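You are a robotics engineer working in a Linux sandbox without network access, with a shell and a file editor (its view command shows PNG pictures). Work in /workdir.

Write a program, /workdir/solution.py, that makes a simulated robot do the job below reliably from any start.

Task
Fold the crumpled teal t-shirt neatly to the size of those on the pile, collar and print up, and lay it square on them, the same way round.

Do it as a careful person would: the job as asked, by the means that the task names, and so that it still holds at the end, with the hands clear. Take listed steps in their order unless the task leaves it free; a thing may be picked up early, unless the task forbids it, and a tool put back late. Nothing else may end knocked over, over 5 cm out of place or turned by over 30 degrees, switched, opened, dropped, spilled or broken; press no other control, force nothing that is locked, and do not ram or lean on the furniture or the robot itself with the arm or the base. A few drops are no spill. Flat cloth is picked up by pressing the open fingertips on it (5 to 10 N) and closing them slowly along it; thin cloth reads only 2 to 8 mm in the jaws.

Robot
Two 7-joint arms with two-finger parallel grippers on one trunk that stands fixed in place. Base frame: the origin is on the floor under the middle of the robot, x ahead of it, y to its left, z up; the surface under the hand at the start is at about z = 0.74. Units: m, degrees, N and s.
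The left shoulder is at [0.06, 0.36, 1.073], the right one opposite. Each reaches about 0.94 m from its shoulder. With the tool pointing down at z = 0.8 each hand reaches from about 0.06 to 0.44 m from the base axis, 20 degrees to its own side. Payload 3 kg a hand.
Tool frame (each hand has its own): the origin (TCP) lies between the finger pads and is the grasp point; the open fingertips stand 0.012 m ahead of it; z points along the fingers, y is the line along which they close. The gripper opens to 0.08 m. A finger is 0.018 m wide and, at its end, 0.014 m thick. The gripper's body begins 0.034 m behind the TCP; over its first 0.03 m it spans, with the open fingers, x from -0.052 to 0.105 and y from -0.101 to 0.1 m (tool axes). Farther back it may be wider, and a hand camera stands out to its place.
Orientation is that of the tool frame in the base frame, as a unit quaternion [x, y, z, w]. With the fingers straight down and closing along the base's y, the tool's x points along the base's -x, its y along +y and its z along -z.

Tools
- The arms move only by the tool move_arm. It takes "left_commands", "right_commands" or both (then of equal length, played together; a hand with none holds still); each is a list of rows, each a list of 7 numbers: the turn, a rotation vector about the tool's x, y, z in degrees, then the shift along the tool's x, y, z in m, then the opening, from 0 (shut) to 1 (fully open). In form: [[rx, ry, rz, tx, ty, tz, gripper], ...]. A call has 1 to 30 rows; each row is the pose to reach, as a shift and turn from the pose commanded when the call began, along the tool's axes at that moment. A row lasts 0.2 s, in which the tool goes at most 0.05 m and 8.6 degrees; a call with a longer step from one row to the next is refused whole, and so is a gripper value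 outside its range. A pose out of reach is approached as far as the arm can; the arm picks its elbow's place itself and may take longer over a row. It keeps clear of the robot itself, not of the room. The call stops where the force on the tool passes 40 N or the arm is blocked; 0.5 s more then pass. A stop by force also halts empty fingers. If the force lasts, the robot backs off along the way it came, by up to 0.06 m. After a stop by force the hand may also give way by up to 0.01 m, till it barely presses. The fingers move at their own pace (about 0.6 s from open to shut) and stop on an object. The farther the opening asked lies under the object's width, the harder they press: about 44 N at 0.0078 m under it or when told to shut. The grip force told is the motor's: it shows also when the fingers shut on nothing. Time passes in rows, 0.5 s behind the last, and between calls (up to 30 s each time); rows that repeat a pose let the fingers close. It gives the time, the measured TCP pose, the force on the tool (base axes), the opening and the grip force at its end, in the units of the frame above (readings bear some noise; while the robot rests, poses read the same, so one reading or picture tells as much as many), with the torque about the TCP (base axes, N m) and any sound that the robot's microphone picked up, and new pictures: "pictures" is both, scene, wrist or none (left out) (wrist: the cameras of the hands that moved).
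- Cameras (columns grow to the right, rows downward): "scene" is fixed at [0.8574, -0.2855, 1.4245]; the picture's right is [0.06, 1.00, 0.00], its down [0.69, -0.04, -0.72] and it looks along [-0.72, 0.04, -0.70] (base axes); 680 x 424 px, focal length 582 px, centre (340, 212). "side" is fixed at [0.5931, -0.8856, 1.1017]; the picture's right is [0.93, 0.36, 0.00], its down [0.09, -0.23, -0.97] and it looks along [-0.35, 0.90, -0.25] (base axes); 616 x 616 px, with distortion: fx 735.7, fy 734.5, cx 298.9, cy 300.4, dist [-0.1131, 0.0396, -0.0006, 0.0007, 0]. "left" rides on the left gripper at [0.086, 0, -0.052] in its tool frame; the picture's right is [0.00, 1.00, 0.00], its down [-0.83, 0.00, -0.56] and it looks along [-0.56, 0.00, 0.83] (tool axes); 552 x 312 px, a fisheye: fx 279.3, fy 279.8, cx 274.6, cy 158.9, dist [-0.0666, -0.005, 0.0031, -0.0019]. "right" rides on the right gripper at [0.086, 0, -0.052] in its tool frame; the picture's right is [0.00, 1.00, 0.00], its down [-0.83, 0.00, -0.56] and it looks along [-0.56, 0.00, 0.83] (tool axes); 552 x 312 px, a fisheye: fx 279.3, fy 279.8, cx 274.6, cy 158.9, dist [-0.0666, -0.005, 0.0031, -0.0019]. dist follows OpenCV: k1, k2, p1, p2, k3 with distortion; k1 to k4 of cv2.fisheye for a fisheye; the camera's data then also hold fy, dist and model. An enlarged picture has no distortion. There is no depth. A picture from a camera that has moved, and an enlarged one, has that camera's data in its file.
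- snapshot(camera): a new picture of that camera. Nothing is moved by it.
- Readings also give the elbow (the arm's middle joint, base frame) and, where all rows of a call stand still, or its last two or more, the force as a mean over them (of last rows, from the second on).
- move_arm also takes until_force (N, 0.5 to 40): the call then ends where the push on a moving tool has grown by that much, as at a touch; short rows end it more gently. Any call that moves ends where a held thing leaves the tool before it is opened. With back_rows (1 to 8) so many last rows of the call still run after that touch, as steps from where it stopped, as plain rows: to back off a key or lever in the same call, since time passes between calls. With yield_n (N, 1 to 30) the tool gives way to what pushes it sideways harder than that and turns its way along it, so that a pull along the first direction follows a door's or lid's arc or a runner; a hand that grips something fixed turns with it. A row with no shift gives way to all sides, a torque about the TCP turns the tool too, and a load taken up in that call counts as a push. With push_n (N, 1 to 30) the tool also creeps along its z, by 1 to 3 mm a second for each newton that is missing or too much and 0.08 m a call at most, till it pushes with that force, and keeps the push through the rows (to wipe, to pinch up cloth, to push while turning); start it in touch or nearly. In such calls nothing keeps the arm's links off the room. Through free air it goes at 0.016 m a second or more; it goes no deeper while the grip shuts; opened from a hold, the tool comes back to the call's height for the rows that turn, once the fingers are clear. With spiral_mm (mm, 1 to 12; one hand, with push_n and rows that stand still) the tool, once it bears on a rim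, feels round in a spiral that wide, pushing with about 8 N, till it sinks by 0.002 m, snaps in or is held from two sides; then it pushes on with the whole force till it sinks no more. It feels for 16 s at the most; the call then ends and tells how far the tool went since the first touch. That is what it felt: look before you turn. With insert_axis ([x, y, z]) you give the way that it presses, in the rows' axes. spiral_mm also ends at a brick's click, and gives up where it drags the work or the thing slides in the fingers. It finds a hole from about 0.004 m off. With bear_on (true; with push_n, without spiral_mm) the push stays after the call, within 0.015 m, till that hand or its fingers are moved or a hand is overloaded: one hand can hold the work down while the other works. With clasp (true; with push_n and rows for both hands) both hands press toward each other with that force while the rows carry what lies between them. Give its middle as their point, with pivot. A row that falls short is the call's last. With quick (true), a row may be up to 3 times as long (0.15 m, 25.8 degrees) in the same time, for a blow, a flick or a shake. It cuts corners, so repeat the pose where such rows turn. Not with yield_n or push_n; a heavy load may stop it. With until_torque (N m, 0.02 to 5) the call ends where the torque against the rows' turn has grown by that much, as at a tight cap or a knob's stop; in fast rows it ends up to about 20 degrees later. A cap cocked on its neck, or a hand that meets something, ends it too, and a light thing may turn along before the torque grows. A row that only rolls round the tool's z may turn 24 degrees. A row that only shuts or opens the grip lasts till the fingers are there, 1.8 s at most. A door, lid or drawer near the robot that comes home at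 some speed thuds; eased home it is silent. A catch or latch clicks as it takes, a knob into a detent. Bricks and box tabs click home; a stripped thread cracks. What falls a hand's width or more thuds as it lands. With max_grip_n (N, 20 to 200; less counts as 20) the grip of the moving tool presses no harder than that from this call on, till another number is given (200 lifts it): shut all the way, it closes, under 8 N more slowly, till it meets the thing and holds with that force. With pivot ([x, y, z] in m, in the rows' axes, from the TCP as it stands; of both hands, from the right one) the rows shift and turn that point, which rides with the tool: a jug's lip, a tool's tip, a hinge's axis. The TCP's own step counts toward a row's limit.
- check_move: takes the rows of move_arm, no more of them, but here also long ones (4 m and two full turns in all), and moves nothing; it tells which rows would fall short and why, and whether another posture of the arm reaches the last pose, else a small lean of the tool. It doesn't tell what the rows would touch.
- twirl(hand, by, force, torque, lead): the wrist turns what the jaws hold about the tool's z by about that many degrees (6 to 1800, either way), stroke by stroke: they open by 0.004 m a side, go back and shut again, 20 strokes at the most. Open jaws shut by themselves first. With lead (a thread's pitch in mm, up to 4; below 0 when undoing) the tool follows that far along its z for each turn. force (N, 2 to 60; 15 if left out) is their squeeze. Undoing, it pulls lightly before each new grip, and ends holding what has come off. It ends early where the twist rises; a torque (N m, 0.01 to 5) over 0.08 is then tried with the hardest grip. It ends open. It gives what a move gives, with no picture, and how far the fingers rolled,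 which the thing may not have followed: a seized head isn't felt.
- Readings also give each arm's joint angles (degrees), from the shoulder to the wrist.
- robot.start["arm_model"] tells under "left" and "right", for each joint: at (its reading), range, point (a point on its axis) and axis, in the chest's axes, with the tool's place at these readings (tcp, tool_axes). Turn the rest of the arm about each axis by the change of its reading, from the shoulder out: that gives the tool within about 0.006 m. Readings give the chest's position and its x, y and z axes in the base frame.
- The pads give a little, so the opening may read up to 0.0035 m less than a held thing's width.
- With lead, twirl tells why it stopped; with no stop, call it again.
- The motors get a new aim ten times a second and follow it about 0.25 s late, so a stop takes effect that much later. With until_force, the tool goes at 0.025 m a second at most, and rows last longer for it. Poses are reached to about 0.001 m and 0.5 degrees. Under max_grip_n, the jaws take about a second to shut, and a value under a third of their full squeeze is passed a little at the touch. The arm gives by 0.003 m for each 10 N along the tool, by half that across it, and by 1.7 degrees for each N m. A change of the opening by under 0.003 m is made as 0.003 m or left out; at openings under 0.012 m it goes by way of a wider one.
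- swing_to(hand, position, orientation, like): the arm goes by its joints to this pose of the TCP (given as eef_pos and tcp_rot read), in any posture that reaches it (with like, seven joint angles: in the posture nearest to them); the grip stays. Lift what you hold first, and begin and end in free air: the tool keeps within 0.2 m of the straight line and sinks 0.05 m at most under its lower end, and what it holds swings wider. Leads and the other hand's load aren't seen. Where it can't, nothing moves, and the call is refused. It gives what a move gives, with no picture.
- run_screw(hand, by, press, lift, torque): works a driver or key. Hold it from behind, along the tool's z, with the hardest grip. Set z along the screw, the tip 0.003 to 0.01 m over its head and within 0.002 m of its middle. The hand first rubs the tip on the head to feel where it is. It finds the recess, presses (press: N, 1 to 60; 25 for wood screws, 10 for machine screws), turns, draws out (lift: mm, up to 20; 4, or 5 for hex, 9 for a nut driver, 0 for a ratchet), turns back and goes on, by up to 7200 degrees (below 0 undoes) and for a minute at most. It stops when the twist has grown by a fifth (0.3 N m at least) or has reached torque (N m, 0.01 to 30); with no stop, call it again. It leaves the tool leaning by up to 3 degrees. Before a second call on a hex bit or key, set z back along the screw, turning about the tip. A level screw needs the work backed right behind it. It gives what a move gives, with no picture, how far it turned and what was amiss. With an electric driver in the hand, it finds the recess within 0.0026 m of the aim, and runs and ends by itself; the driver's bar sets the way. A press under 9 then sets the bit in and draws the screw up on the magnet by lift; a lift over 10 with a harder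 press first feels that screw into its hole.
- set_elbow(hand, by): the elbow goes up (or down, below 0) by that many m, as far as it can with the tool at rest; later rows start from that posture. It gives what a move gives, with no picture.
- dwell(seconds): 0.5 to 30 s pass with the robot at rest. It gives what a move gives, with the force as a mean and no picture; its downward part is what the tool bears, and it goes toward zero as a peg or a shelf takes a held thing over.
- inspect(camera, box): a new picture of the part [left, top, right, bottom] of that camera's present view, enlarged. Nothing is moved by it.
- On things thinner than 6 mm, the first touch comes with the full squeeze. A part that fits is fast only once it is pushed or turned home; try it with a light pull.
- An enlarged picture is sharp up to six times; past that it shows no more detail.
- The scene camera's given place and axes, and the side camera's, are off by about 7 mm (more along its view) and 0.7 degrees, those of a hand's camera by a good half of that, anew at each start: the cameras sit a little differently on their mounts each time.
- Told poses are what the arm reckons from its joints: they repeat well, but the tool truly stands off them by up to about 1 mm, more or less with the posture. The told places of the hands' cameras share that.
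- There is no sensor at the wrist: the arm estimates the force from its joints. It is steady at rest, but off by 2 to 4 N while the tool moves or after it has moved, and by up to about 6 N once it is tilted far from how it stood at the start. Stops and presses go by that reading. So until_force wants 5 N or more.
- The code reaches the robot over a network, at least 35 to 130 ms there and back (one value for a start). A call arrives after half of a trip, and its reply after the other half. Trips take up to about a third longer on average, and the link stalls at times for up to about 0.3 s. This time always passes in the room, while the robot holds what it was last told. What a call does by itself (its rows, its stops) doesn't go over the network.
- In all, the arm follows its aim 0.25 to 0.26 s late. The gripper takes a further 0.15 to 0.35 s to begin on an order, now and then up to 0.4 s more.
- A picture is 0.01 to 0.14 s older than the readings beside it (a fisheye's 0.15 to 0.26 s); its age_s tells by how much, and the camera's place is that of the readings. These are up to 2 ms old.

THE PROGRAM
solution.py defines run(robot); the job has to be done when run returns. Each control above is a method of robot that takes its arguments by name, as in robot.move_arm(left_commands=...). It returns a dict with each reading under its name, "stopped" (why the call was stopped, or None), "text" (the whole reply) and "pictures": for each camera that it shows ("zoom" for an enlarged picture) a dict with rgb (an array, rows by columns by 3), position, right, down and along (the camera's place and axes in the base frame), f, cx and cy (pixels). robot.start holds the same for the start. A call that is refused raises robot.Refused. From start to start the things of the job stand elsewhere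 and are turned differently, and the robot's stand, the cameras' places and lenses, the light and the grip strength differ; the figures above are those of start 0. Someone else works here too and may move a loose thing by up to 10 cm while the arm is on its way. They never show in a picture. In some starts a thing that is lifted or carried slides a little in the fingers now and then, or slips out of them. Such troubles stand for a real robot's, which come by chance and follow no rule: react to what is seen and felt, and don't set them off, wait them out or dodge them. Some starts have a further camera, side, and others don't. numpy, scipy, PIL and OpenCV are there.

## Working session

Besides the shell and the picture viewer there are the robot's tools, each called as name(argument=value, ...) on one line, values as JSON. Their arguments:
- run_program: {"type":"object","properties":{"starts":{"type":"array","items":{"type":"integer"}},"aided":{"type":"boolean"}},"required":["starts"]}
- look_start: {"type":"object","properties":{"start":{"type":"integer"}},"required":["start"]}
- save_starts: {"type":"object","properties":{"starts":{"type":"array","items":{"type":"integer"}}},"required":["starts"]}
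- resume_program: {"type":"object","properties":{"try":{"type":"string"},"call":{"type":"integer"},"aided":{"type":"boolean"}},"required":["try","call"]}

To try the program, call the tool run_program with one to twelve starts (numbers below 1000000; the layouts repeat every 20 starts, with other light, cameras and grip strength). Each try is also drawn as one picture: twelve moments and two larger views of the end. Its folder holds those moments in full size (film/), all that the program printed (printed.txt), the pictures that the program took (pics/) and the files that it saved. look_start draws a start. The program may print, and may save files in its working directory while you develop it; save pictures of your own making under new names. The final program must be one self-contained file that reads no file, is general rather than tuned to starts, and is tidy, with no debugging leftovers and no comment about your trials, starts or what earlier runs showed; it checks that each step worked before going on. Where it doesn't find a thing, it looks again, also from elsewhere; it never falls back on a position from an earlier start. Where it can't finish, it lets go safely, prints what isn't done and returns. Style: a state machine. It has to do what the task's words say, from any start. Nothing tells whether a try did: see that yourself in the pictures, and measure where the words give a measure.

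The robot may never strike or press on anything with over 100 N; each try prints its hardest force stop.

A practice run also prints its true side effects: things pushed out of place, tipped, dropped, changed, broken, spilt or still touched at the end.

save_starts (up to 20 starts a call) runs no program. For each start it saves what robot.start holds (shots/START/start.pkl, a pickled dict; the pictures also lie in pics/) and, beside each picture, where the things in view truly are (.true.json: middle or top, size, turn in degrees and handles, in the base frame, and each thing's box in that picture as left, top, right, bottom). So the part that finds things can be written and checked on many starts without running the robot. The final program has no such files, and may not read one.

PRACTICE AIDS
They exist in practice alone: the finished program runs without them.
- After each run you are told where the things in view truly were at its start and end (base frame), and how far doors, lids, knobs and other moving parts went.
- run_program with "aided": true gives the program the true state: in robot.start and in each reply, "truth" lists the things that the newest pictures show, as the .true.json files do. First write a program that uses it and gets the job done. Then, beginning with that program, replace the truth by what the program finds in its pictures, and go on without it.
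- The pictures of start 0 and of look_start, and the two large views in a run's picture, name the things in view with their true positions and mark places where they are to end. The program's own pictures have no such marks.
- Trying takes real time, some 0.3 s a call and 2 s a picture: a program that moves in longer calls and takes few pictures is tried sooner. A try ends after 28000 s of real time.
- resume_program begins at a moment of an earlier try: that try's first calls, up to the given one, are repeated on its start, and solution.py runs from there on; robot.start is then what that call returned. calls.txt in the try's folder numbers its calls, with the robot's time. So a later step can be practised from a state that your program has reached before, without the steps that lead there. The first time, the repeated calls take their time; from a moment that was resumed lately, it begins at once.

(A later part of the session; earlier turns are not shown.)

```bash
cd /workdir; cat src/p9.py
```

```text
# ---------------------------------------------------------------- the job

CENTRE_Y = -0.185               # the shirt is spread along this line
HEM_X = 0.355                   # with its hem here
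WORK = np.array([0.50, CENTRE_Y])
LOW = TOUCH + 0.008
STREAK_END = np.array([0.62, -0.42])
SWAP_END = np.array([0.505, 0.0])
DRAG = 0.08                     # the first fold draws the shirt this far towards the left arm
MAX_STEPS, MAX_STALLS = 170, 12
RUN_IN = 0.15                   # the last, straight stretch of the tow
TOW_ARMS = (0.145, 0.11)        # a towed packet turns about a point this far behind a low and a raised hand


def along_centre(*steps):
    return [(x, CENTRE_Y, z, 0) for x, z in steps]


# How both hands lay the shirt down: x, y, z and pair angle of the line between them.
# The sleeves only come to lie spread on a lay that turns the shirt over, so the hem's way first
# brushes it along the table in the other direction.
LAYS = {
    "tips": along_centre((0.36, 1.15), (0.35, 1.05), (0.69, LOW)),
    "shoulders": along_centre((0.34, 1.18), (0.32, 1.12), (0.715, 0.79), (0.735, LOW)),
    "hem": along_centre((0.36, 1.22), (0.34, 1.17), (0.60, 0.93), (0.74, 1.22), (0.80, 1.17),
                        (HEM_X + 0.05, 0.795), (HEM_X + 0.018, LOW)),
    "swap": [(0.52, -0.24, 1.21, 35), (0.51, -0.29, 1.05, 45), (0.505, -0.13, 0.88, 70),
             (0.505, -0.04, 0.79, 92), (*SWAP_END - (0, 0.015), LOW, 92)],
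}


def tip(mask, point, inset=0.016):
    """A place to pinch near the point of a tip, and the heading of that tip."""
    out = unit(point - GRID[mask & (np.linalg.norm(GRID - point, axis=-1) < 0.05)].mean(0))
    return point - inset * out, heading(out)


def mirrored(point, side):
    return np.multiply(point, (1, side))


def on_table(xy):
    return xy[0] > 0.30 and xy[1] < 0.075


def can_streak(xy):
    return on_table(xy) and 0.27 < np.linalg.norm(xy - SHOULDER["right"][:2]) < 0.79


def can_pinch(points):
    angle = pair_angle(points)
    return -105 < angle < 75 and all(
        on_table(points[h]) and reachable(h, points[h], pair_yaw(h, angle)) for h in HANDS)


def find_piles(view):
    """The pieces of cloth that look like a folded shirt with its print up, from right to left."""
    rgb, _, pieces = view.cloth(PILE_TOP)
    packets = [Packet(piece, print_on(rgb, piece)) for piece in pieces]
    return sorted((p for p in packets if p.print_up and p.fill > 0.85 and 0.14 < p.size.min() < p.size.max() < 0.3),
                  key=lambda packet: packet.centre[1])


def tow_track(hand, start, goal, end):
    """Places and headings of a hand that tows a packet like a trailer, from one heading to another."""
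    pivot, track = hand - TOW_ARMS[0] * direction(start), []
    angle = wrap(start - 20) + 20
    while angle > -80:
        pivot, angle = pivot + 0.005 * direction(angle - 3), angle - 6
        track.append((pivot, angle, TOW_ARMS[0]))
    straight = goal - (TOW_ARMS[1] + RUN_IN) * direction(end)
    chord = np.linalg.norm(straight - pivot)
    curve = CubicHermiteSpline([0, 1], [pivot, straight], [0.6 * chord * direction(angle), 0.7 * chord * direction(end)])
    track += [(curve(t), heading(curve(t, 1)), np.interp(t, (0, 0.7), TOW_ARMS)) for t in np.linspace(0, 1, 25)[1:]]
    track += [(straight + s * direction(end), end, TOW_ARMS[1]) for s in np.linspace(0, RUN_IN, 9)[1:]]
    return np.array([p + arm * direction(a) for p, a, arm in track]), [a for _, a, _ in track]


class Job:
    def __init__(self, robot):
        self.arms = Arms(robot)
        self.mount, self.threshold = np.zeros(6), 0.6
        self.pile = self.size = None            # the pile's top shirt, and the length and width to fold to
        self.tub_path = self.tub_at = None      # places and turns of the tub's wall from home to parked
        self.packet = None                      # the folded shirt on the table
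        self.shape = self.plan = None           # the shirt as last seen, and what to pinch next
        self.history = ["start"]                # what has been done with the shirt
        self.misses = 0                         # pinches in a row that took nothing
        self.stalls = 0                         # setbacks since a step last worked
        self.after_recovery = None
        self.rejects = 0                        # folds that were undone for not being neat
        self.undone = {"shirt": "the shirt does not lie neatly folded on the pile"}

    # -------- looking

    def picture(self, xy, z, yaw=None, box=WIDE):
        arms = self.arms
        arms.park_left()
        rot = tool(azimuth("right", xy) + 165 if yaw is None else yaw, -28)
        arms.swing("right", at(xy, z) - rot.apply([0.086, 0, -0.052]), rot)
        arms.call("dwell", seconds=0.5)
        return Picture(arms.call("inspect", camera="right", box=box)["pictures"]["zoom"], arms.rot["right"])

    def view(self, xy, z, yaw=None, box=WIDE):
        return View(self.picture(xy, z, yaw, box), self.mount, self.threshold)

    def see_shirt(self, z=TABLE + 0.006, y=CENTRE_Y):
        """The shirt on the table and the print on it, looked for from several places if need be."""
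        ignore = inside_box(self.pile.centre, self.pile.angle, 0.29, 0.25)
        for xy, box in (((0.48, y), NARROW), ((0.45, -0.35), WIDE), ((0.42, -0.05), WIDE)):
            rgb, seen, pieces = self.view(xy, 1.37, 180, box).cloth(z, ignore)
            if pieces and (box is WIDE or area(grown(pieces[0], 0.004) & ~seen) < 0.0001):
                return pieces[0], print_on(rgb, pieces[0])
        raise OutOfSight("the shirt is not in sight on the table")

    def see_packet(self, xy, angle, z):
        """The folded cloth near xy, with its top at about z, seen from above each of its sides."""
        views, masks, whites = [], [], []
        for side in (1, -1):
            place = xy + 0.08 * side * direction(angle + 90)
            views.append(self.view(place - (0.02, 0), 1.27, azimuth("right", xy) + 165, NARROW))
            rgb, _, pieces = views[-1].cloth(z - 0.01)
            if not pieces:
                raise Setback("no folded shirt is in sight")
            masks.append(min(pieces, key=lambda piece: np.linalg.norm(GRID[piece].mean(0) - xy)))
            whites.append(print_on(rgb, masks[-1]))
        if area(masks[0] & masks[1]) < 0.008:
            raise Setback("two views of the folded shirt disagree")
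        packet = Packet(masks[0] & masks[1], whites[0] | whites[1])
        packet.measure_height(views, np.arange(z - 0.05, z + 0.05, 0.002))
        return packet

    def see_tub(self):
        for xy in (self.tub_at, (0.58, -0.08), (0.68, -0.30), (0.75, -0.58)):
            tub = self.view(np.minimum(np.subtract(xy, (0.03, 0)), (0.76, 0.1)), 1.24).tub()
            if tub:
                return tub
        raise Setback("the tub is not in sight")

    def allowed(self, tolerance):
        """A tolerance, eased a little with every fold that had to be undone."""
        return tolerance * min(1.35, 1 + 0.12 * self.rejects)

    def require(self, neat, what):
        if not neat:
            self.rejects += 1
            raise Setback(f"{what} is not neat")

    # -------- states: finding the things and making room

    def survey(self):
        """Learns the camera's mount and the cloth's colour, and finds the pile and the tub."""
        pictures = [self.picture((0.55, -0.40), 1.38), self.picture((0.50, -0.45), 1.24, 0),
                    self.picture((0.56, -0.08), 1.30)]
        self.threshold = teal_threshold(*pictures[0].from_above(TABLE, np.zeros(6)))
        self.mount = calibrate(pictures)
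        views = [View(picture, self.mount, self.threshold) for picture in pictures]
        piles = find_piles(views[0]) or find_piles(self.view((0.45, -0.70), 1.35))
        if not piles:
            raise Setback("the pile is not in sight")
        self.pile = self.see_packet(piles[0].centre, piles[0].angle, PILE_TOP)
        self.size = self.pile.size + (0.013, 0.003)
        log("pile0", self.pile)  #D
        tub = views[2].tub() or views[0].tub()
        if not tub:
            return self.assess
        self.tub_at = tub[0]
        return self.park_tub

    def slide_tub(self, tub, path):
        """Slides the tub by a wall along the rest of a path. Tells whether it stood at the end already."""
        arms = self.arms
        self.tub_at, seen_angle, _, width = tub
        angles = [angle + wrap(seen_angle - angle, 180) for _, angle in path]
        walls = [self.tub_at + turned([0, 0.004 - width / 2], angle) for angle in angles]
        k = int(np.argmin([np.linalg.norm(wall - xy) for wall, (xy, _) in zip(walls, path)]))
        if np.linalg.norm(walls[k] - path[-1][0]) < 0.025 and abs(angles[k] - path[-1][1]) < 12:
            return True
        grip = at(walls[k], TUB_RIM - 0.017)
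        arms.swing("right", at(grip, HOVER), leaning("right", grip, angles[k]))
        arms.move({"right": [(at(grip, TUB_RIM + 0.03), None, 0.8)]})
        if not arms.move({"right": [(grip,)]}, until_force=8):
            raise Setback("the fingers did not get over the tub's wall")
        arms.set_opening(["right"], 0.0, max_grip_n=40)
        if arms.width("right") < HELD:
            raise Setback("the fingers missed the tub's wall")
        self.undone["tub"] = "the tub is not back in its place"
        arms.carry({"right": [(at(xy, TUB_RIM - 0.016), tool(angle)) for xy, angle in path[k + 1:] or path[-1:]]},
                   step=0.03, turn=6, until_force=18)
        arms.set_opening(["right"], 0.6, max_grip_n=200)
        self.tub_at = path[-1][0] + turned([0, width / 2], path[-1][1])
        return False

    def park_tub(self):
        """Slides the tub to the far side of the pile, so that there is room to spread the shirt."""
        tub = centre, angle, _, width = self.see_tub()
        log("tub", *tub)  #D
        home = self.tub_path[0] if "tub" in self.undone else (centre + turned([0, 0.004 - width / 2], angle), angle)
        far, nearer = max(0.775, self.pile.centre[0] + 0.21), 0.015 * min(self.stalls, 2)
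        self.tub_path = [home] + [((x - nearer, y), turn) for x, y, turn in (
            (0.735, min(home[0][1] - 0.03, -0.16), -20), (0.745, -0.30, -60), (far - 0.015, -0.45, -85), (far, -0.62, -90))]
        return self.assess if self.slide_tub(tub, self.tub_path) else self.park_tub

    def return_tub(self):
        if "tub" in self.undone and not self.slide_tub(self.see_tub(), self.tub_path[::-1]):
            return self.return_tub
        self.undone.pop("tub", None)
        self.arms.rise()
        return None

    # -------- states: spreading the shirt

    def assess(self):
        """Chooses the next step that brings the shirt nearer to lying flat, back up, collar away."""
        try:
            mask, white = self.see_shirt()
        except OutOfSight:
            return self.check_pile
        edge = outline(mask)
        log("assess", area(mask) / PATTERN_AREA)  #D
        if self.history[-1] == "swap":
            if self.plan_lay(Shape([*SWAP_END - (0, MIDDLE[0]), -90, 1, 1]), edge, 1):
                return self.lay
        elif area(mask) > 0.55 * PATTERN_AREA:
            shape = fit_shape(mask)
            left = shape.wearers_left(white)
            log("shape", shape.values, shape.match, left)  #D
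            if shape.flat and left == 1 and self.ready_to_fold(shape, edge):
                self.shape, self.plan = shape, edge
                return self.fold_left
            if shape.match > 0.885 and self.plan_lay(shape, edge, left):
                return self.lay
        if self.history[-1] == "streak" and self.plan_tips(edge):
            return self.lay
        edge = edge[[can_streak(p) for p in edge]]
        if not len(edge):
            raise Setback("the shirt is out of reach")
        away_from = {"streak": STREAK_END, "tips": (2.0, CENTRE_Y)}.get(self.history[-1], GRID[mask].mean(0))
        point = edge[np.argmax(np.linalg.norm(edge - away_from, axis=1))]
        self.plan = (*tip(mask, point, 0.016 + self.deeper()), TABLE)
        return self.streak

    def deeper(self):
        """How much farther in to pinch after pinches that took nothing."""
        return 0.006 * min(self.misses, 3)

    def ready_to_fold(self, shape, edge):
        tips = [shape.corner(edge, mirrored(SLEEVE_TIP, s), (0.2, s), 0)[0] for s in (1, -1)]
        log("ready", shape.place((0, 0)), np.linalg.norm(tips[0] - tips[1]))  #D
        lays = len(list(takewhile(lambda step: step in ("hem", "shoulders"), self.history[:-5:-1])))
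        return (lays > 0 and abs(shape.angle) < 7 and np.all(abs(shape.place((0, 0)) - (HEM_X, CENTRE_Y)) < 0.03)
                and shape.match > 0.955 - 0.014 * lays and np.linalg.norm(tips[0] - tips[1]) > 0.46 - 0.027 * lays)

    def plan_tips(self, edge):
        """Finds the two ends of a shirt that is drawn out to its full length."""
        a, b = sorted(diameter(edge), key=lambda p: -p[1])
        log("ends", a, b, np.linalg.norm(a - b))  #D
        inward = (0.016 + self.deeper()) * unit(b - a)
        points = {"left": a + inward, "right": b - inward}
        self.plan = "tips", points, np.linalg.norm(points["left"] - points["right"]) + 0.01
        return np.linalg.norm(a - b) > 0.44 and can_pinch(points)

    def plan_lay(self, shape, edge, left):
        """Finds a pair of corners that lie free and within reach. The back comes up with the collar away only
        if the left hand gets the wearer's left side; where it can't, the hem is put down for a swap of hands."""
        for kind, corner in (("hem", HEM_CORNER), ("shoulders", SHOULDER_SEAM)):
            sides = {side: mirrored(corner, side) for side in (1, -1)}
            if self.history[-2:] == [kind, kind] or not all(shape.single(p, 0.02) for p in sides.values()):
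                continue
            if kind == "hem":
                rims = {s: shape.corner(edge, point, (-1, s), 0)[0] for s, point in sides.items()}
                inset = np.array([0.006 + self.deeper(), -0.014])
            else:
                rims = {s: nearest(edge, shape.place(point)) for s, point in sides.items()}
                inset = np.array([-0.008 - self.deeper(), -0.004])
            places = {s: rims[s] + shape.place(p + mirrored(inset, s)) - shape.place(p) for s, p in sides.items()}
            span = 2 * (corner[1] + inset[1])
            span = np.clip(np.linalg.norm(places[1] - places[-1]), span - 0.02, span + 0.015) + 0.004
            for side in (left or 1, -(left or 1)):
                points = {"left": places[side], "right": places[-side]}
                if can_pinch(points):
                    self.plan = "swap" if kind == "hem" and left == -side else kind, points, span
                    return True
        return False

    def streak(self):
        """Lets the shirt hang from one tip and draws it out along the table."""
        arms = self.arms
        xy, out, surface = self.plan
        log("streak", xy, out)  #D
        yaw = azimuth("right", xy) + 45 + wrap(out - azimuth("right", xy) - 45, 180)
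        arms.pinch({"right": (xy, leaning("right", at(xy, TOUCH), yaw))}, 0.6, surface)
        hang = np.array([0.36, 0.07, 1.29])
        clear = 1.22 if np.linalg.norm(xy - self.pile.centre) < 0.3 else 0
        arms.carry({"right": [(at(xy, max(clear, TABLE + 0.12)),),
                              (at((xy + hang[:2]) / 2, max(clear, 1.10)), tool(90)), (hang, tool(118))]})
        arms.carry({"right": [(at(STREAK_END, TOUCH + 0.012),)]})
        arms.set_opening(["right"], 0.6)
        self.history.append("streak")
        return self.assess

    def lay(self):
        """Lets the shirt hang from both hands and draws it over the table as they come down."""
        arms = self.arms
        kind, points, span = self.plan
        log("lay", kind, points["left"], points["right"], span)  #D
        angle = pair_angle(points)
        middle, apart = (points["left"] + points["right"]) / 2, np.linalg.norm(points["left"] - points["right"])
        arms.pinch({h: (points[h], leaning(h, at(points[h], TOUCH), pair_yaw(h, angle))) for h in HANDS},
                   0.5 if kind == "shoulders" else 0.55)
        path = np.array([(*pose, span) for pose in LAYS[kind]])
        lifted = (*middle, TABLE + 0.1, angle, min(apart, span))
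        arms.carry(pair_ways(np.linspace(lifted, path[0], 5)))
        for leg in np.split(path[1:], np.flatnonzero(path[1:, 2] > 1.2) + 1):
            arms.call("dwell", seconds=0.5)
            arms.carry(pair_ways(leg))
        arms.set_opening(HANDS, 0.35)
        ahead = unit(path[-1, :2] - path[-2, :2])
        arms.move({h: [(arms.pos[h] + at(0.022 * ahead, 0.002),), (arms.pos[h] + at(0.03 * ahead, 0.05),)]
                   for h in HANDS})
        self.history.append(kind)
        return self.assess

    # -------- states: folding

    def fold_side(self, shape, edge, side, line, drag, rise):
        """Turns the left (1) or right (-1) side over a line that far from the middle, by its hem and sleeve.
        The open fingers then stroke the flap's edge flat."""
        arms = self.arms
        out = side * direction(shape.angle + 90)
        points = {"left": shape.corner(edge, mirrored(HEM_CORNER, side), (-1, side), 0.02)[0] + 0.008 * out,
                  "right": shape.corner(edge, mirrored(SLEEVE_TIP, side), (0.2, side), 0.016)[0]}
        points = {h: xy - self.deeper() * out for h, xy in points.items()}
        log("fold", side, points["left"], points["right"], line)  #D
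        yaws = {"left": shape.angle, "right": shape.angle + 180}
        arms.pinch({h: (points[h], leaning(h, at(points[h], TOUCH), yaws[h])) for h in HANDS}, 0.5)
        ways, strokes = {h: [] for h in HANDS}, {}
        for h, stroke, lift in (("left", 0.02, 0.004), ("right", 0.04, -0.002)):
            radius = (points[h] - shape.centre) @ out - line - 0.017
            for f in np.linspace(0, 1, 13):
                p = at(points[h] + out * (drag - radius * (1 - np.cos(np.pi * f))),
                       TOUCH + 0.004 + f * rise + 0.75 * radius * np.sin(np.pi * f))
                ways[h].append((p, tilted(leaning(h, p, yaws[h]), out, 15 * f)))
            strokes[h] = [(p + at(-s * out, z),) for s, z in ((0.008, lift), (stroke, lift), (stroke + 0.015, 0.05))]
        arms.carry(ways, step=0.03)
        arms.set_opening(HANDS, 0.35)
        arms.move(strokes)
        self.history.append("fold")

    def fold_left(self):
        self.fold_side(self.shape, self.plan, 1, self.size[1] / 2, DRAG, 0.009)
        return self.fold_right

    def fold_right(self):
        mask, _ = self.see_shirt(y=CENTRE_Y + DRAG)
        left = self.shape.angle + 90
        shape = refine_shape(mask, [*self.shape.centre + DRAG * direction(left), *self.shape.values[2:],
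                                    left, self.size[1] / 2])
        log("shape", shape.values, shape.match)  #D
        error = shape.values[6] - self.size[1] / 2
        self.require(shape.match > 0.91 and abs(error) < self.allowed(0.018)
                     and abs(wrap(shape.values[5] - shape.angle - 90)) < self.allowed(6), "the first side")
        self.fold_side(shape, outline(mask), -1, self.size[1] / 2 - error / 2, 0.0, 0.016)
        return self.fold_half

    def fold_half(self):
        """Lifts the strip by its shoulders, which draws the hem to a known place, and lays them on the hem."""
        arms = self.arms
        mask, _ = self.see_shirt(TABLE + 0.01, CENTRE_Y + DRAG)
        centre, axis, length, width = box_around(mask)
        log("strip", centre, axis, length, width, area(mask) / (length * width))  #D
        self.require(abs(width - self.size[1]) < self.allowed(0.018) and length > 0.40 and abs(axis) < 15
                     and area(mask) > 0.88 * length * width, "the strip")
        local = turned(outline(mask) - centre, -axis)
        points = {}
        for h in HANDS:
            across = SIDE[h] * (width / 2 - 0.018)
            shoulder = local[abs(local[:, 1] - across) < 0.004, 0].max()
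            points[h] = centre + turned([shoulder - 0.010 - self.deeper(), across], axis)
        log("half", points["left"], points["right"])  #D
        arms.pinch({h: (xy, leaning(h, at(xy, TOUCH), pair_yaw(h, axis), 14)) for h, xy in points.items()}, 0.55)
        lift = 0.775 - points["left"][0]
        end = lift + 0.139 - 2 * (self.size[0] - self.deeper())

        def way(*steps):
            return {h: [(at(xy + ahead * direction(axis), z), tilted(tool(pair_yaw(h, axis), 14), direction(axis), tilt))
                        for ahead, z, tilt in steps] for h, xy in points.items()}

        arms.carry(way((0.3 * lift, 0.84, 14), (lift, 0.94, 20)))
        arms.carry(way((lift - 0.09, 0.93, 20), (end + 0.125, 0.87, 20), (end + 0.04, 0.815, 20), (end, 0.785, 20)),
                   step=0.03)
        arms.set_opening(HANDS, 0.35)
        arms.move(way((end - 0.027, 0.79, 20), (end - 0.052, 0.86, 10)))
        self.history.append("fold")
        return self.check_packet

    # -------- states: onto the pile

    def check_packet(self):
        """Looks at the pile once more, and at the folded shirt."""
        pile = self.see_packet(self.pile.centre, self.pile.angle, PILE_TOP)
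        if pile.print_up and np.all(abs(pile.size - self.pile.size) < 0.015):
            self.pile = pile
        rough = Packet(*self.see_shirt(TABLE + 0.018, CENTRE_Y + DRAG))
        packet = self.packet = self.see_packet(rough.centre, rough.angle, TABLE + 0.033)
        log("pile", self.pile); log("packet", packet)  #D
        self.require(packet.print_up, "the folded shirt")
        if (packet.fill > 0.875 and packet.bulge < self.allowed(0.009)
                and np.all(abs(packet.size - self.size) < self.allowed(0.016))
                and abs(packet.local(packet.print_at)[1]) < self.allowed(0.015)):
            return self.tow
        return self.undo(packet.print_at, packet.angle, TABLE)

    def tow(self):
        """Tows the folded shirt by one side across the table and up onto the pile, and strokes that side flat.
        Held nearer to its fold than to its collar, the loose collar trails and is not dragged under."""
        arms, pile, packet = self.arms, self.pile, self.packet
        edge = np.array([-0.035, -packet.size[1] / 2])
        pull = heading(edge + (0, 0.016))
        end = wrap(pile.angle + pull + 90) - 90
        log("tow", edge, pull, end)  #D
        arms.scoop("right", packet.centre + turned(edge, packet.angle), packet.angle)
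        start = arms.pos["right"][:2]
        goal = pile.centre + turned(packet.local(start) + (0.001, 0.010), pile.angle)
        places, headings = tow_track(start, packet.angle + pull, goal - 0.01 * direction(end), end)
        gone = np.cumsum(np.linalg.norm(np.diff(places, axis=0, prepend=[start]), axis=1))
        heights = np.interp(gone[-1] - gone, (0, 0.06, 0.235, 0.32, 0.42, 0.5),
                            (PILE_TOP + 0.077, PILE_TOP + 0.087, PILE_TOP + 0.08, 0.82, 0.79, 0.778))
        poses = [*zip(np.c_[places, heights], headings), (at(goal, PILE_TOP + 0.04), end)]
        arms.carry({"right": [(p, leaning("right", p, a - pull, roll=20, max_roll=20)) for p, a in poses]}, step=0.03)
        out = direction(pile.angle - 90)
        arms.move({"right": [(at(goal + 0.012 * out, PILE_TOP + 0.04), None, 0.4), ()]})
        arms.move({"right": [(at(goal + s * out, PILE_TOP + z),)
                             for s, z in ((0.008, 0.032), (0.035, 0.032), (0.05, 0.08))]}, step=0.012)
        self.history.append("tow")
        return self.check_pile

    def check_pile(self):
        """Accepts the shirt on the pile, or takes it off to begin anew. The pile's own collar looks just like
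        the shirt's, so the height tells whether the shoulders are covered."""
        pile = self.pile
        heap = self.see_packet(pile.centre, pile.angle, PILE_TOP + 0.03)
        log("placed", heap)  #D
        closeups(self)  #D
        if heap.peak < pile.top + 0.014:
            raise Setback("the shirt is neither on the table nor on the pile")
        beyond = abs(pile.local(heap.edge)).max(0) - pile.size / 2
        print_off = pile.local(heap.print_at) - pile.local(pile.print_at)
        shoulders = min(heap.height_at(pile.centre + turned((pile.size[0] / 2 - 0.028, y), pile.angle))
                        for y in (0.055, -0.055))
        log("beyond", beyond, print_off, shoulders - pile.top, heap.peak - pile.top, heap.bulge)  #D
        if (heap.print_up and np.all(beyond < 0.021) and np.all(abs(print_off - (0.013, 0)) < 0.018)
                and heap.bulge < 0.017 and shoulders > pile.top + 0.009 and heap.peak < pile.top + 0.06):
            del self.undone["shirt"]
            return self.return_tub
        return self.undo(heap.print_at, pile.angle, PILE_TOP + 0.003)

    def undo(self, print_at, angle, surface):
        """Plans to shake out a shirt that is not neat, by its collar."""
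        self.rejects += 1
        self.plan = print_at + 0.085 * direction(angle), angle, surface
        return self.streak

    # -------- the machine

    def recover(self):
        self.arms.let_go()
        return self.after_recovery

    def note_setback(self, state, setback):
        """Chooses the state to go on with once the hands have let go."""
        self.stalls += 1
        self.misses += isinstance(setback, Missed)
        again = isinstance(setback, Missed) and self.misses < 4
        if state in (self.survey, self.park_tub, self.return_tub):
            self.after_recovery = state
        elif again and state in (self.fold_right, self.fold_half):
            self.after_recovery = state
        elif again and state == self.tow:
            self.after_recovery = self.check_packet
        elif state != self.recover:
            self.after_recovery = self.assess
            if not again:
                self.history.append("setback")

    def run_from(self, state, steps):
        """Runs states till one names no next, or till there is no more headway. Tells whether it came to an end."""
        self.stalls = 0
        for _ in range(steps):
            log("==", state.__name__); remember(self, state)  #D
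            if STOP(self, state.__name__): raise SystemExit  #D
            done = len(self.history)
            try:
                state = state()
                if len(self.history) > done:
                    self.misses = self.stalls = 0
            except Setback as setback:
                log("SETBACK", str(setback))  #D
                self.note_setback(state, setback)
                state = self.recover
                if P.get('halt'): raise SystemExit  #D
            if state is None or self.stalls > MAX_STALLS:
                break
        return state is None

    def run(self):
        if not self.run_from(resume(self) or self.survey, MAX_STEPS):
            self.after_recovery = self.return_tub
            self.run_from(self.recover, MAX_STALLS)
        print("Not done: " + "; ".join(self.undone.values()) + "." if self.undone else "Done.")


def run(robot):
    try:  #D
        Job(robot).run()
    except SystemExit: pass  #D
    except Exception:  #D
        log(traceback.format_exc()); print("CRASH", traceback.format_exc()[-200:])  #D
```

```bash
cd /workdir; cat src/p1.py; cat src/p8.py; cat dev/mk.py
```

```text
"""Fold the crumpled t-shirt like those on the pile and lay it on them.

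The job is a state machine (class Job). Every state looks down at the table with the right
hand's camera, checks what the step before it achieved, does one step and names the next state.
Places are in the base frame, in metres; angles are in degrees unless they come from numpy.
"""
import time, pickle, traceback, json  #D
from itertools import takewhile

import cv2
import numpy as np
from scipy import ndimage, optimize
from scipy.interpolate import CubicHermiteSpline
from scipy.spatial.transform import Rotation as Rot

LOG = open("log.txt", "w")  #D
def log(*a): print(*[np.round(v, 3).tolist() if isinstance(v, (np.ndarray, float)) else v for v in a], file=LOG, flush=True)  #D

TABLE = 0.74
HANDS = ("left", "right")
SIDE = {"left": 1, "right": -1}
SHOULDER = {"left": np.array([0.06, 0.36, 1.073]), "right": np.array([0.06, -0.36, 1.073])}
LEFT_PARK = (0.32, 0.42, 1.12)
ASIDE = {"left": np.array([0, 0.10]), "right": np.zeros(2)}     # where swings begin and end, from a hand's work
TOUCH = TABLE + 0.015           # height of the TCP when the fingertips press on flat cloth
HOVER = TABLE + 0.17
CLEARANCE = 0.0015              # fingertips stay this far above the surface under the cloth
HELD = 0.0008                   # jaws that read less than this are empty
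ALL_LAYERS = 0.005              # and with less than this they don't hold both halves of the folded shirt


class Setback(Exception):
    """A step did not work out; the job lets go, looks again and plans anew."""


class OutOfSight(Setback):
    """The shirt is nowhere on the table."""


class Missed(Setback):
    """A pinch took nothing or too little; the cloth lies much as before."""


# ---------------------------------------------------------------- geometry

def unit(v):
    return np.asarray(v, float) / (np.linalg.norm(v) + 1e-12)


def heading(v):
    return np.degrees(np.arctan2(v[1], v[0]))


def direction(angle):
    return np.array([np.cos(np.radians(angle)), np.sin(np.radians(angle))])


def wrap(angle, period=360):
    return (angle + period / 2) % period - period / 2


def turned(points, angle):
    c, s = direction(angle)
    return np.asarray(points, float) @ np.array([[c, s], [-s, c]])


def at(xy, z):
    return np.array([xy[0], xy[1], z], float)


def tool(yaw, pitch=0.0, roll=0.0):
    """Fingers down. At yaw 0 they close along y, with the camera on the robot's side;
    pitch leans them away from the camera, roll along the line on which they close."""
    angles = np.stack(np.broadcast_arrays(yaw, -np.asarray(pitch), roll), -1)
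    return Rot.from_euler("ZYX", angles, degrees=True) * Rot.from_quat([0, 1, 0, 0])


def fingertip_depth(rot, opening):
    """How far the lowest corner of the open fingertips is below the TCP."""
    down = rot.inv().apply([0, 0, -1])
    return abs(down) @ (0.009, 0.04 * opening + 0.007, 0.012)


def azimuth(hand, p):
    return heading(np.asarray(p)[:2] - SHOULDER[hand][:2])


def overreach(hand, p, rot):
    """How far the wrist would be outside its comfortable distance from the shoulder."""
    z = rot.apply([0, 0, 1])
    d = np.asarray(p) - 0.207 * z - SHOULDER[hand]
    along = np.sum(d * z, -1)
    across = np.linalg.norm(d - along[..., None] * z, axis=-1)
    distance = np.hypot(across - 0.088, along)
    return np.maximum(np.maximum(0.26 - distance, distance - 0.685), 0)


def leaning(hand, p, yaw, pitch=0.0, roll=0.0, max_pitch=17, max_roll=6):
    """The tool's orientation at this yaw, as near to this pitch and roll as lets it reach p."""
    pitches, rolls = np.meshgrid(np.arange(-30, max_pitch + 0.1), np.linspace(-max_roll, max_roll, 25))
    pitches, rolls = pitches.ravel(), rolls.ravel()
    options = tool(yaw, pitches, rolls)
    cost = 3000 * overreach(hand, p, options) + np.hypot(pitches - pitch, 1.3 * (rolls - roll))
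    return options[int(np.argmin(cost))]


def reachable(hand, xy, yaw):
    p = at(xy, TOUCH)
    return overreach(hand, p, leaning(hand, p, yaw)) < 0.015


def elbow_room(hand, xy, other):
    """How far out an elbow has to be for the forearm to pass the other hand on its way to xy."""
    behind, beside = turned(np.subtract(xy, other), -azimuth(hand, xy))
    return np.interp(SIDE[hand] * beside, (0.07, 0.22), (78, 0)) if behind > 0.1 else 0.0


def pair_angle(points):
    """The turn of the line between the hands: 0 with the left hand on the left, 90 with it nearer."""
    return wrap(heading(points["left"][:2] - points["right"][:2]) - 90)


def pair_yaw(hand, angle):
    """The yaw at which the fingers close across the line between the hands, with the cameras outward."""
    return angle - SIDE[hand] * 90


def pair_ways(poses):
    """Waypoints of both hands for poses (x, y, z, pair angle, span) of the line between them."""
    ways = {h: [] for h in HANDS}
    for x, y, z, angle, span in poses:
        for h in HANDS:
            p = at((x, y) + turned([0, SIDE[h] * span / 2], angle), z)
            lean = np.interp(z - TABLE, (0.02, 0.15), (14, 40))
            ways[h].append((p, leaning(h, p, pair_yaw(h, angle), max_pitch=max(17, lean), max_roll=lean)))
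    return ways


def tilted(rot, towards, angle):
    """The orientation with the fingers leaning by that angle more towards a level direction."""
    return Rot.from_rotvec(np.radians(angle) * np.array([towards[1], -towards[0], 0])) * rot


# ---------------------------------------------------------------- the arms

class Arms:
    """Moves the hands through waypoints given in the base frame."""

    def __init__(self, robot):
        self.robot = robot
        self.reading = robot.start
        self.pos, self.rot, self.grip = {}, {}, {}
        self.n = 0  #D
        for hand in HANDS:
            self.read_pose(hand)
            self.grip[hand] = min(1.0, self.width(hand) / 0.08)
            if self.reading[hand + "_grasp_force"] > 5: self.grip[hand] = 0.0  #D

    def read_pose(self, hand):
        self.pos[hand] = np.array(self.reading[hand + "_eef_pos"], float)
        self.rot[hand] = Rot.from_quat(self.reading[hand + "_tcp_rot"])

    def width(self, hand):
        return self.reading[hand + "_width"]

    def force(self, hand):
        return np.array(self.reading[hand + "_force"], float)

    def call(self, name, **arguments):
        t0 = time.time()  #D
        try:
            reply = getattr(self.robot, name)(**arguments)
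        except self.robot.Refused as refusal:
            self.n += 1  #D
            raise Setback(f"{name} was refused: {refusal}") from None
        if "right_eef_pos" in reply:
            self.reading = reply
        self.n += 1; L = self.reading  #D
        log(f"   [{self.n}] {name} {time.time()-t0:.0f}s t={L['time_s']} {reply.get('stopped') or ''}", *[f"{h[0]}:{np.round(L[h+'_eef_pos'],3).tolist()} F{np.round(L[h+'_force']).astype(int).tolist()} w{L[h+'_width']*1000:.1f}" for h in HANDS if h + "_commands" in arguments or arguments.get("hand") == h])  #D
        for th in reply.get("truth", []) or []:  #D
            if "neck" in th and reply.get("pictures"): log("truth", json.dumps({k: th[k] for k in ("own_corners", "neck", "top_z", "corners", "centre")}))  #D
            if th["name"] == "folded t-shirt" and reply.get("pictures"): log("truthpile", th["centre"], th["size"], th["yaw"])  #D
        return reply

    def rows(self, ways, step, turn):
        """Cuts waypoints (position, orientation, opening; None or left out: unchanged) into rows.
        Both hands pass their k-th waypoints together."""
        now = {h: (self.pos[h], self.rot[h], self.grip[h]) for h in ways}
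        rows = {h: [] for h in ways}
        for k in range(max(map(len, ways.values()))):
            goal, count = {}, 1
            for h, way in ways.items():
                given = (tuple(way[k] if k < len(way) else ()) + (None,) * 3)[:3]
                p, r, g = goal[h] = tuple(old if new is None else new for old, new in zip(now[h], given))
                angle = np.degrees((now[h][1].inv() * r).magnitude())
                count = max(count, int(np.ceil(max(np.linalg.norm(np.subtract(p, now[h][0])) / step, angle / turn))))
            for h in ways:
                (p0, r0, g0), (p, r, g) = now[h], goal[h]
                twist = (r0.inv() * r).as_rotvec()
                for f in np.arange(1, count + 1) / count:
                    rows[h].append((p0 + f * np.subtract(p, p0), r0 * Rot.from_rotvec(f * twist), g0 + f * (g - g0)))
                now[h] = rows[h][-1]
        return rows

    def move(self, ways, step=0.045, turn=8.0, **options):
        """Runs the waypoints; tells whether the hands got to their end.
        A call ends at a row that the arms only come near to; a few such rows are passed over."""
        shortfalls = 0
        while True:
            rows = self.rows(ways, step, turn)
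            commands, gaps = {}, []
            for h in ways:
                back = self.rot[h].inv()
                commands[h + "_commands"] = [
                    [*(back * r).as_rotvec(degrees=True).tolist(), *back.apply(p - self.pos[h]).tolist(),
                     float(np.clip(g, 0, 1))] for p, r, g in rows[h][:30]]
            reply = self.call("move_arm", **commands, **options)
            for h in ways:
                self.read_pose(h)
                gaps.append([np.linalg.norm(p - self.pos[h]) + 0.1 * (r.inv() * self.rot[h]).magnitude()
                             for p, r, _ in rows[h][:30]])
            gaps = np.max(gaps, 0)
            arrived = gaps[-1] < 0.016 and not reply["stopped"]
            last = len(gaps) - 1 if arrived else int(np.argmin(gaps))
            for h in ways:
                self.grip[h] = rows[h][last][2]
                if arrived:
                    self.pos[h], self.rot[h] = rows[h][last][:2]
                else: log("off", h, last, len(gaps), gaps[last], self.pos[h], reply[h + "_joint angles"], " ".join(l for l in reply["text"].split("\n") if not l.startswith(("left_", "right_", "time_s", "chest")))[:300])  #D
            ways = {h: rows[h][last + 1:] for h in ways}
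            shortfalls += not arrived
            if not any(ways.values()) or reply["stopped"] or gaps[last] > 0.04 or shortfalls > 6:
                return arrived

    def carry(self, ways, **options):
        """Like move, for hands that must keep hold of something."""
        arrived = self.move(ways, **options)
        if any(self.width(h) < HELD for h in ways):
            raise Setback("it slipped out of the fingers")
        if not arrived:
            raise Setback("a hand did not get through")

    def set_opening(self, hands, opening, **options):
        self.move({h: [(None, None, opening)] for h in hands}, **options)

    def swing(self, hand, p, rot, elbow_out=0.0):
        """Goes by the joints to a pose in free air, with the elbow above the arm or out to its side."""
        side = -SIDE[hand]
        az = azimuth(hand, p)
        wrist = (side * (az - heading(rot.apply([0, 1, 0])) + 90) + 225) % 360 - 225
        like = [side * az - elbow_out, 0.55 * elbow_out, 1.2 * elbow_out, 115, -0.7 * elbow_out, 62,
                wrist + 0.6 * elbow_out]
        self.call("swing_to", hand=hand, position=[float(v) for v in p], orientation=rot.as_quat().tolist(),
                  like=[float(v) for v in like])
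        self.read_pose(hand)
        if np.linalg.norm(self.pos[hand] - p) > 0.02:
            raise Setback("the arm did not get to its place")

    def rise(self):
        """Lifts the hands off their work and away from each other."""
        busy = [h for h in HANDS if self.pos[h][2] < HOVER - 0.02 or h == "left" and self.pos[h][1] < 0.1]
        if busy:
            self.move({h: [(at(self.pos[h][:2] + ASIDE[h], max(HOVER, self.pos[h][2])),)] for h in busy})

    def park_left(self):
        self.rise()
        if np.linalg.norm(self.pos["left"] - LEFT_PARK) > 0.03:
            self.swing("left", np.array(LEFT_PARK), tool(-30))

    def press_on(self, picks, opening, surface, press):
        """Presses the open fingertips on the cloth, never as low as the surface under it.
        picks: hand -> (xy, orientation)."""
        for hand in sorted(picks, reverse=True):
            xy, rot = picks[hand]
            self.swing(hand, at(xy + ASIDE[hand], HOVER), rot, max(elbow_room(hand, xy, p) for p, _ in picks.values()))
        floor = {h: surface + CLEARANCE + fingertip_depth(rot, opening) for h, (_, rot) in picks.items()}
        gap = dict.fromkeys(picks, 0.03)

        def go_down(**options):
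            return self.move({h: [(at(xy, floor[h] + gap[h]), rot, opening)] for h, (xy, rot) in picks.items()},
                             **options)

        if not go_down(step=0.035):
            raise Setback("a hand did not get down to the cloth")
        free = {h: self.force(h)[2] for h in picks}
        for sink in (0.02, 0.006, 0.002, 0.002, 0.002, 0.002):
            push = {h: self.force(h)[2] - free[h] for h in picks}
            going = [h for h in picks if push[h] < press and gap[h] > 0]
            if not going:
                break
            for h in going:
                gap[h] = max(0, gap[h] - (sink if push[h] < press - 2 or sink > 0.01 else min(sink, 0.002)))
            go_down(step=0.01)

    def shut(self, ways, least):
        """Closes the fingers along the given ways, a little higher if they catch on what is under them."""
        if not self.move(ways):
            self.move({h: [(self.pos[h] + (0, 0, 0.002),), (None, None, 0.0)] for h in ways})
        if any(self.width(h) < least for h in ways):
            raise Missed("the fingers took too little")

    def pinch(self, picks, opening, surface=TABLE):
        self.press_on(picks, opening, surface, 5)
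        self.shut({h: [(None, None, 0.0)] for h in picks}, HELD)

    def scoop(self, hand, edge, yaw):
        """Takes all layers at the edge of folded cloth. One finger holds them down while the other slides in
        on the table and turns up their edges; then the first one closes on them."""
        inward = direction(yaw + 90)
        stages = [(-0.010, 0.044), (-0.002, 0.036), (0.006, 0.028), (0.014, 0.020), (0.014, 0.012), (0.014, 0.005)]
        slid, gap = stages[0]                   # how far in the outer finger is, and the gap to the inner one
        self.press_on({hand: (edge + (slid + gap / 2) * inward, tool(yaw, 0, 4))}, gap / 0.08, TABLE - 0.004, 8)
        aim = (self.pos[hand] + self.rot[hand].apply([0, gap / 2, 0.012]))[2]
        thickness = aim + self.reading[hand + "_eef_pos"][2] - self.pos[hand][2] - TABLE
        way = []
        for slid, gap in stages:
            rot = tool(yaw, 0, np.degrees(np.arcsin(np.clip(thickness / (gap + 0.014), 0, 0.3))))
            way.append((at(edge + (slid + gap) * inward, aim) - rot.apply([0, gap / 2, 0.012]), rot, gap / 0.08))
        log("scoop", thickness * 1000)  #D
        self.move({hand: way[:1]})
        self.move({hand: way[1:4]})
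        self.shut({hand: way[4:] + [(None, None, 0.0)]}, ALL_LAYERS)

    def let_go(self):
        """Lowers whatever the hands hold to the table and opens them."""
        holding = [h for h in HANDS if self.grip[h] < 0.2 and self.width(h) >= HELD]
        high = [h for h in holding if self.pos[h][2] > TABLE + 0.14]
        if high:
            self.move({h: [(at(np.clip(self.pos[h][:2] + (0.1, 0), (0.45, -0.40), (0.62, -0.05)), TABLE + 0.08),)]
                       for h in high} if len(holding) == 1 else
                      {h: [(at(self.pos[h][:2] + (np.clip(0.55 - self.pos["right"][0], 0, 0.2), 0), TABLE + 0.08),)]
                       for h in holding})
        self.set_opening(HANDS, 0.7, max_grip_n=200)

import base64  #D
def _plain(v): return ("obj", type(v).__name__, v.__dict__) if type(v).__name__ in ("Shape", "Packet") else v  #D
def remember(job, state): pickle.dump((job.arms.n, state.__name__, {k: _plain(v) for k, v in job.__dict__.items() if k not in ("arms", "after_recovery")}), open("states.pkl", "ab"))  #D
def resume(job):  #D
    key = f"{job.arms.reading['time_s']:.1f}"  #D
    if key not in RESUME: return None  #D
    job.arms.n, name, values = pickle.loads(base64.b64decode(RESUME[key]))  #D
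    for k, v in values.items():  #D
        if isinstance(v, tuple) and len(v) == 3 and isinstance(v[0], str) and v[0] == "obj":  #D
            o = object.__new__(globals()[v[1]]); o.__dict__.update(v[2]); v = o  #D
        setattr(job, k, v)  #D
    log("mount", job.mount[:3] * 1000, np.degrees(job.mount[3:]))  #D
    return getattr(job, name)  #D
RESUME = {}; STOP = lambda job, name: False  #D
P = {}  #D
def closeups(job):  #D
    c = job.pile.centre; ims = []  #D
    for off, z, yaw, pitch in (((0.0, 0.33), 0.93, 90 + 180, 28), ((-0.24, -0.05), 0.88, 0, 36)):  #D
        try:  #D
            rot = tool(yaw, pitch - 14) if yaw == 0 else tool(-90, pitch)  #D
            job.arms.swing("right", at(c + off, z + 0.03) - rot.apply([0.086, 0, -0.052]), rot); job.arms.call("dwell", seconds=0.5)  #D
            job.arms.call("inspect", camera="right", box=[176, 60, 376, 260])  #D
        except Setback as s: log("closeup failed", str(s))  #D
# mk.py [run:start:call ...] [-- python lines]: builds solution.py with resume states
from lib import *
import re, base64, pickle
from sheet import mount_of
args=sys.argv[1:]; extra=[]
if '--' in args: extra=args[args.index('--')+1:]; args=args[:args.index('--')]
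R={}
for a in args:
    run,s,call=map(int,a.split(':')[:3]); d=rundir(run,s); L=open(d+'/log.txt').read()
    t=re.search(r'\[%d\] (\w+) \S+ t=([\d.]+)'%call,L)
    if os.path.exists(d+'/states.pkl'):
        f=open(d+'/states.pkl','rb'); st=[]
        while True:
            try: st.append(pickle.load(f))
            except EOFError: break
        _,name,vals=[x for x in st if x[0]<=call][-1]
    else:
        m=mount_of(d); P=loadpic(zooms(d)[0]); thr=teal_threshold(*P.from_above(TABLE,np.zeros(6)))
        rgb,_,pieces=View(P,m,thr).cloth(PILE_TOP); pile=min((Packet(rgb,p) for p in pieces),key=lambda p:p.centre[1])
        g=re.search(r'^tub (\[.*?\]) (\S+) (\S+) (\S+)',L,re.M); c=np.array(eval(g[1])); an,le,wi=map(float,g.groups()[1:])
        wall=c+turned([0,-wi/2+0.004],an); x=max(0.775,pile.centre[0]+0.21)
        vals=dict(mount=m,threshold=thr,pile=('obj','Packet',pile.__dict__),hem_x=float(re.search(r'hem_x (\S+)',L)[1]),tub_home=(c,an,le,wi),
          tub_path=[(wall,an),((0.765,min(wall[1]-0.03,-0.16)),-20),((0.785,-0.30),-60),((x,-0.45),-85),((x,-0.62),-90)]); name='assess'
    if name=='transfer': name='check_packet'
    if len(a.split(':'))>3: name=a.split(':')[3]
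    key=f'{float(t[2]):.1f}'; assert key not in R,key
    R[key]=base64.b64encode(pickle.dumps((call,name,vals),protocol=4)).decode(); print(a,t[1],key,name)
src=''.join(open(f).read() for f in sorted(glob.glob('/workdir/src/p*.py')))
open('/workdir/solution.py','w').write(src+f'RESUME = {R!r}  #D\n'+''.join(l+'  #D\n' for l in extra))
```

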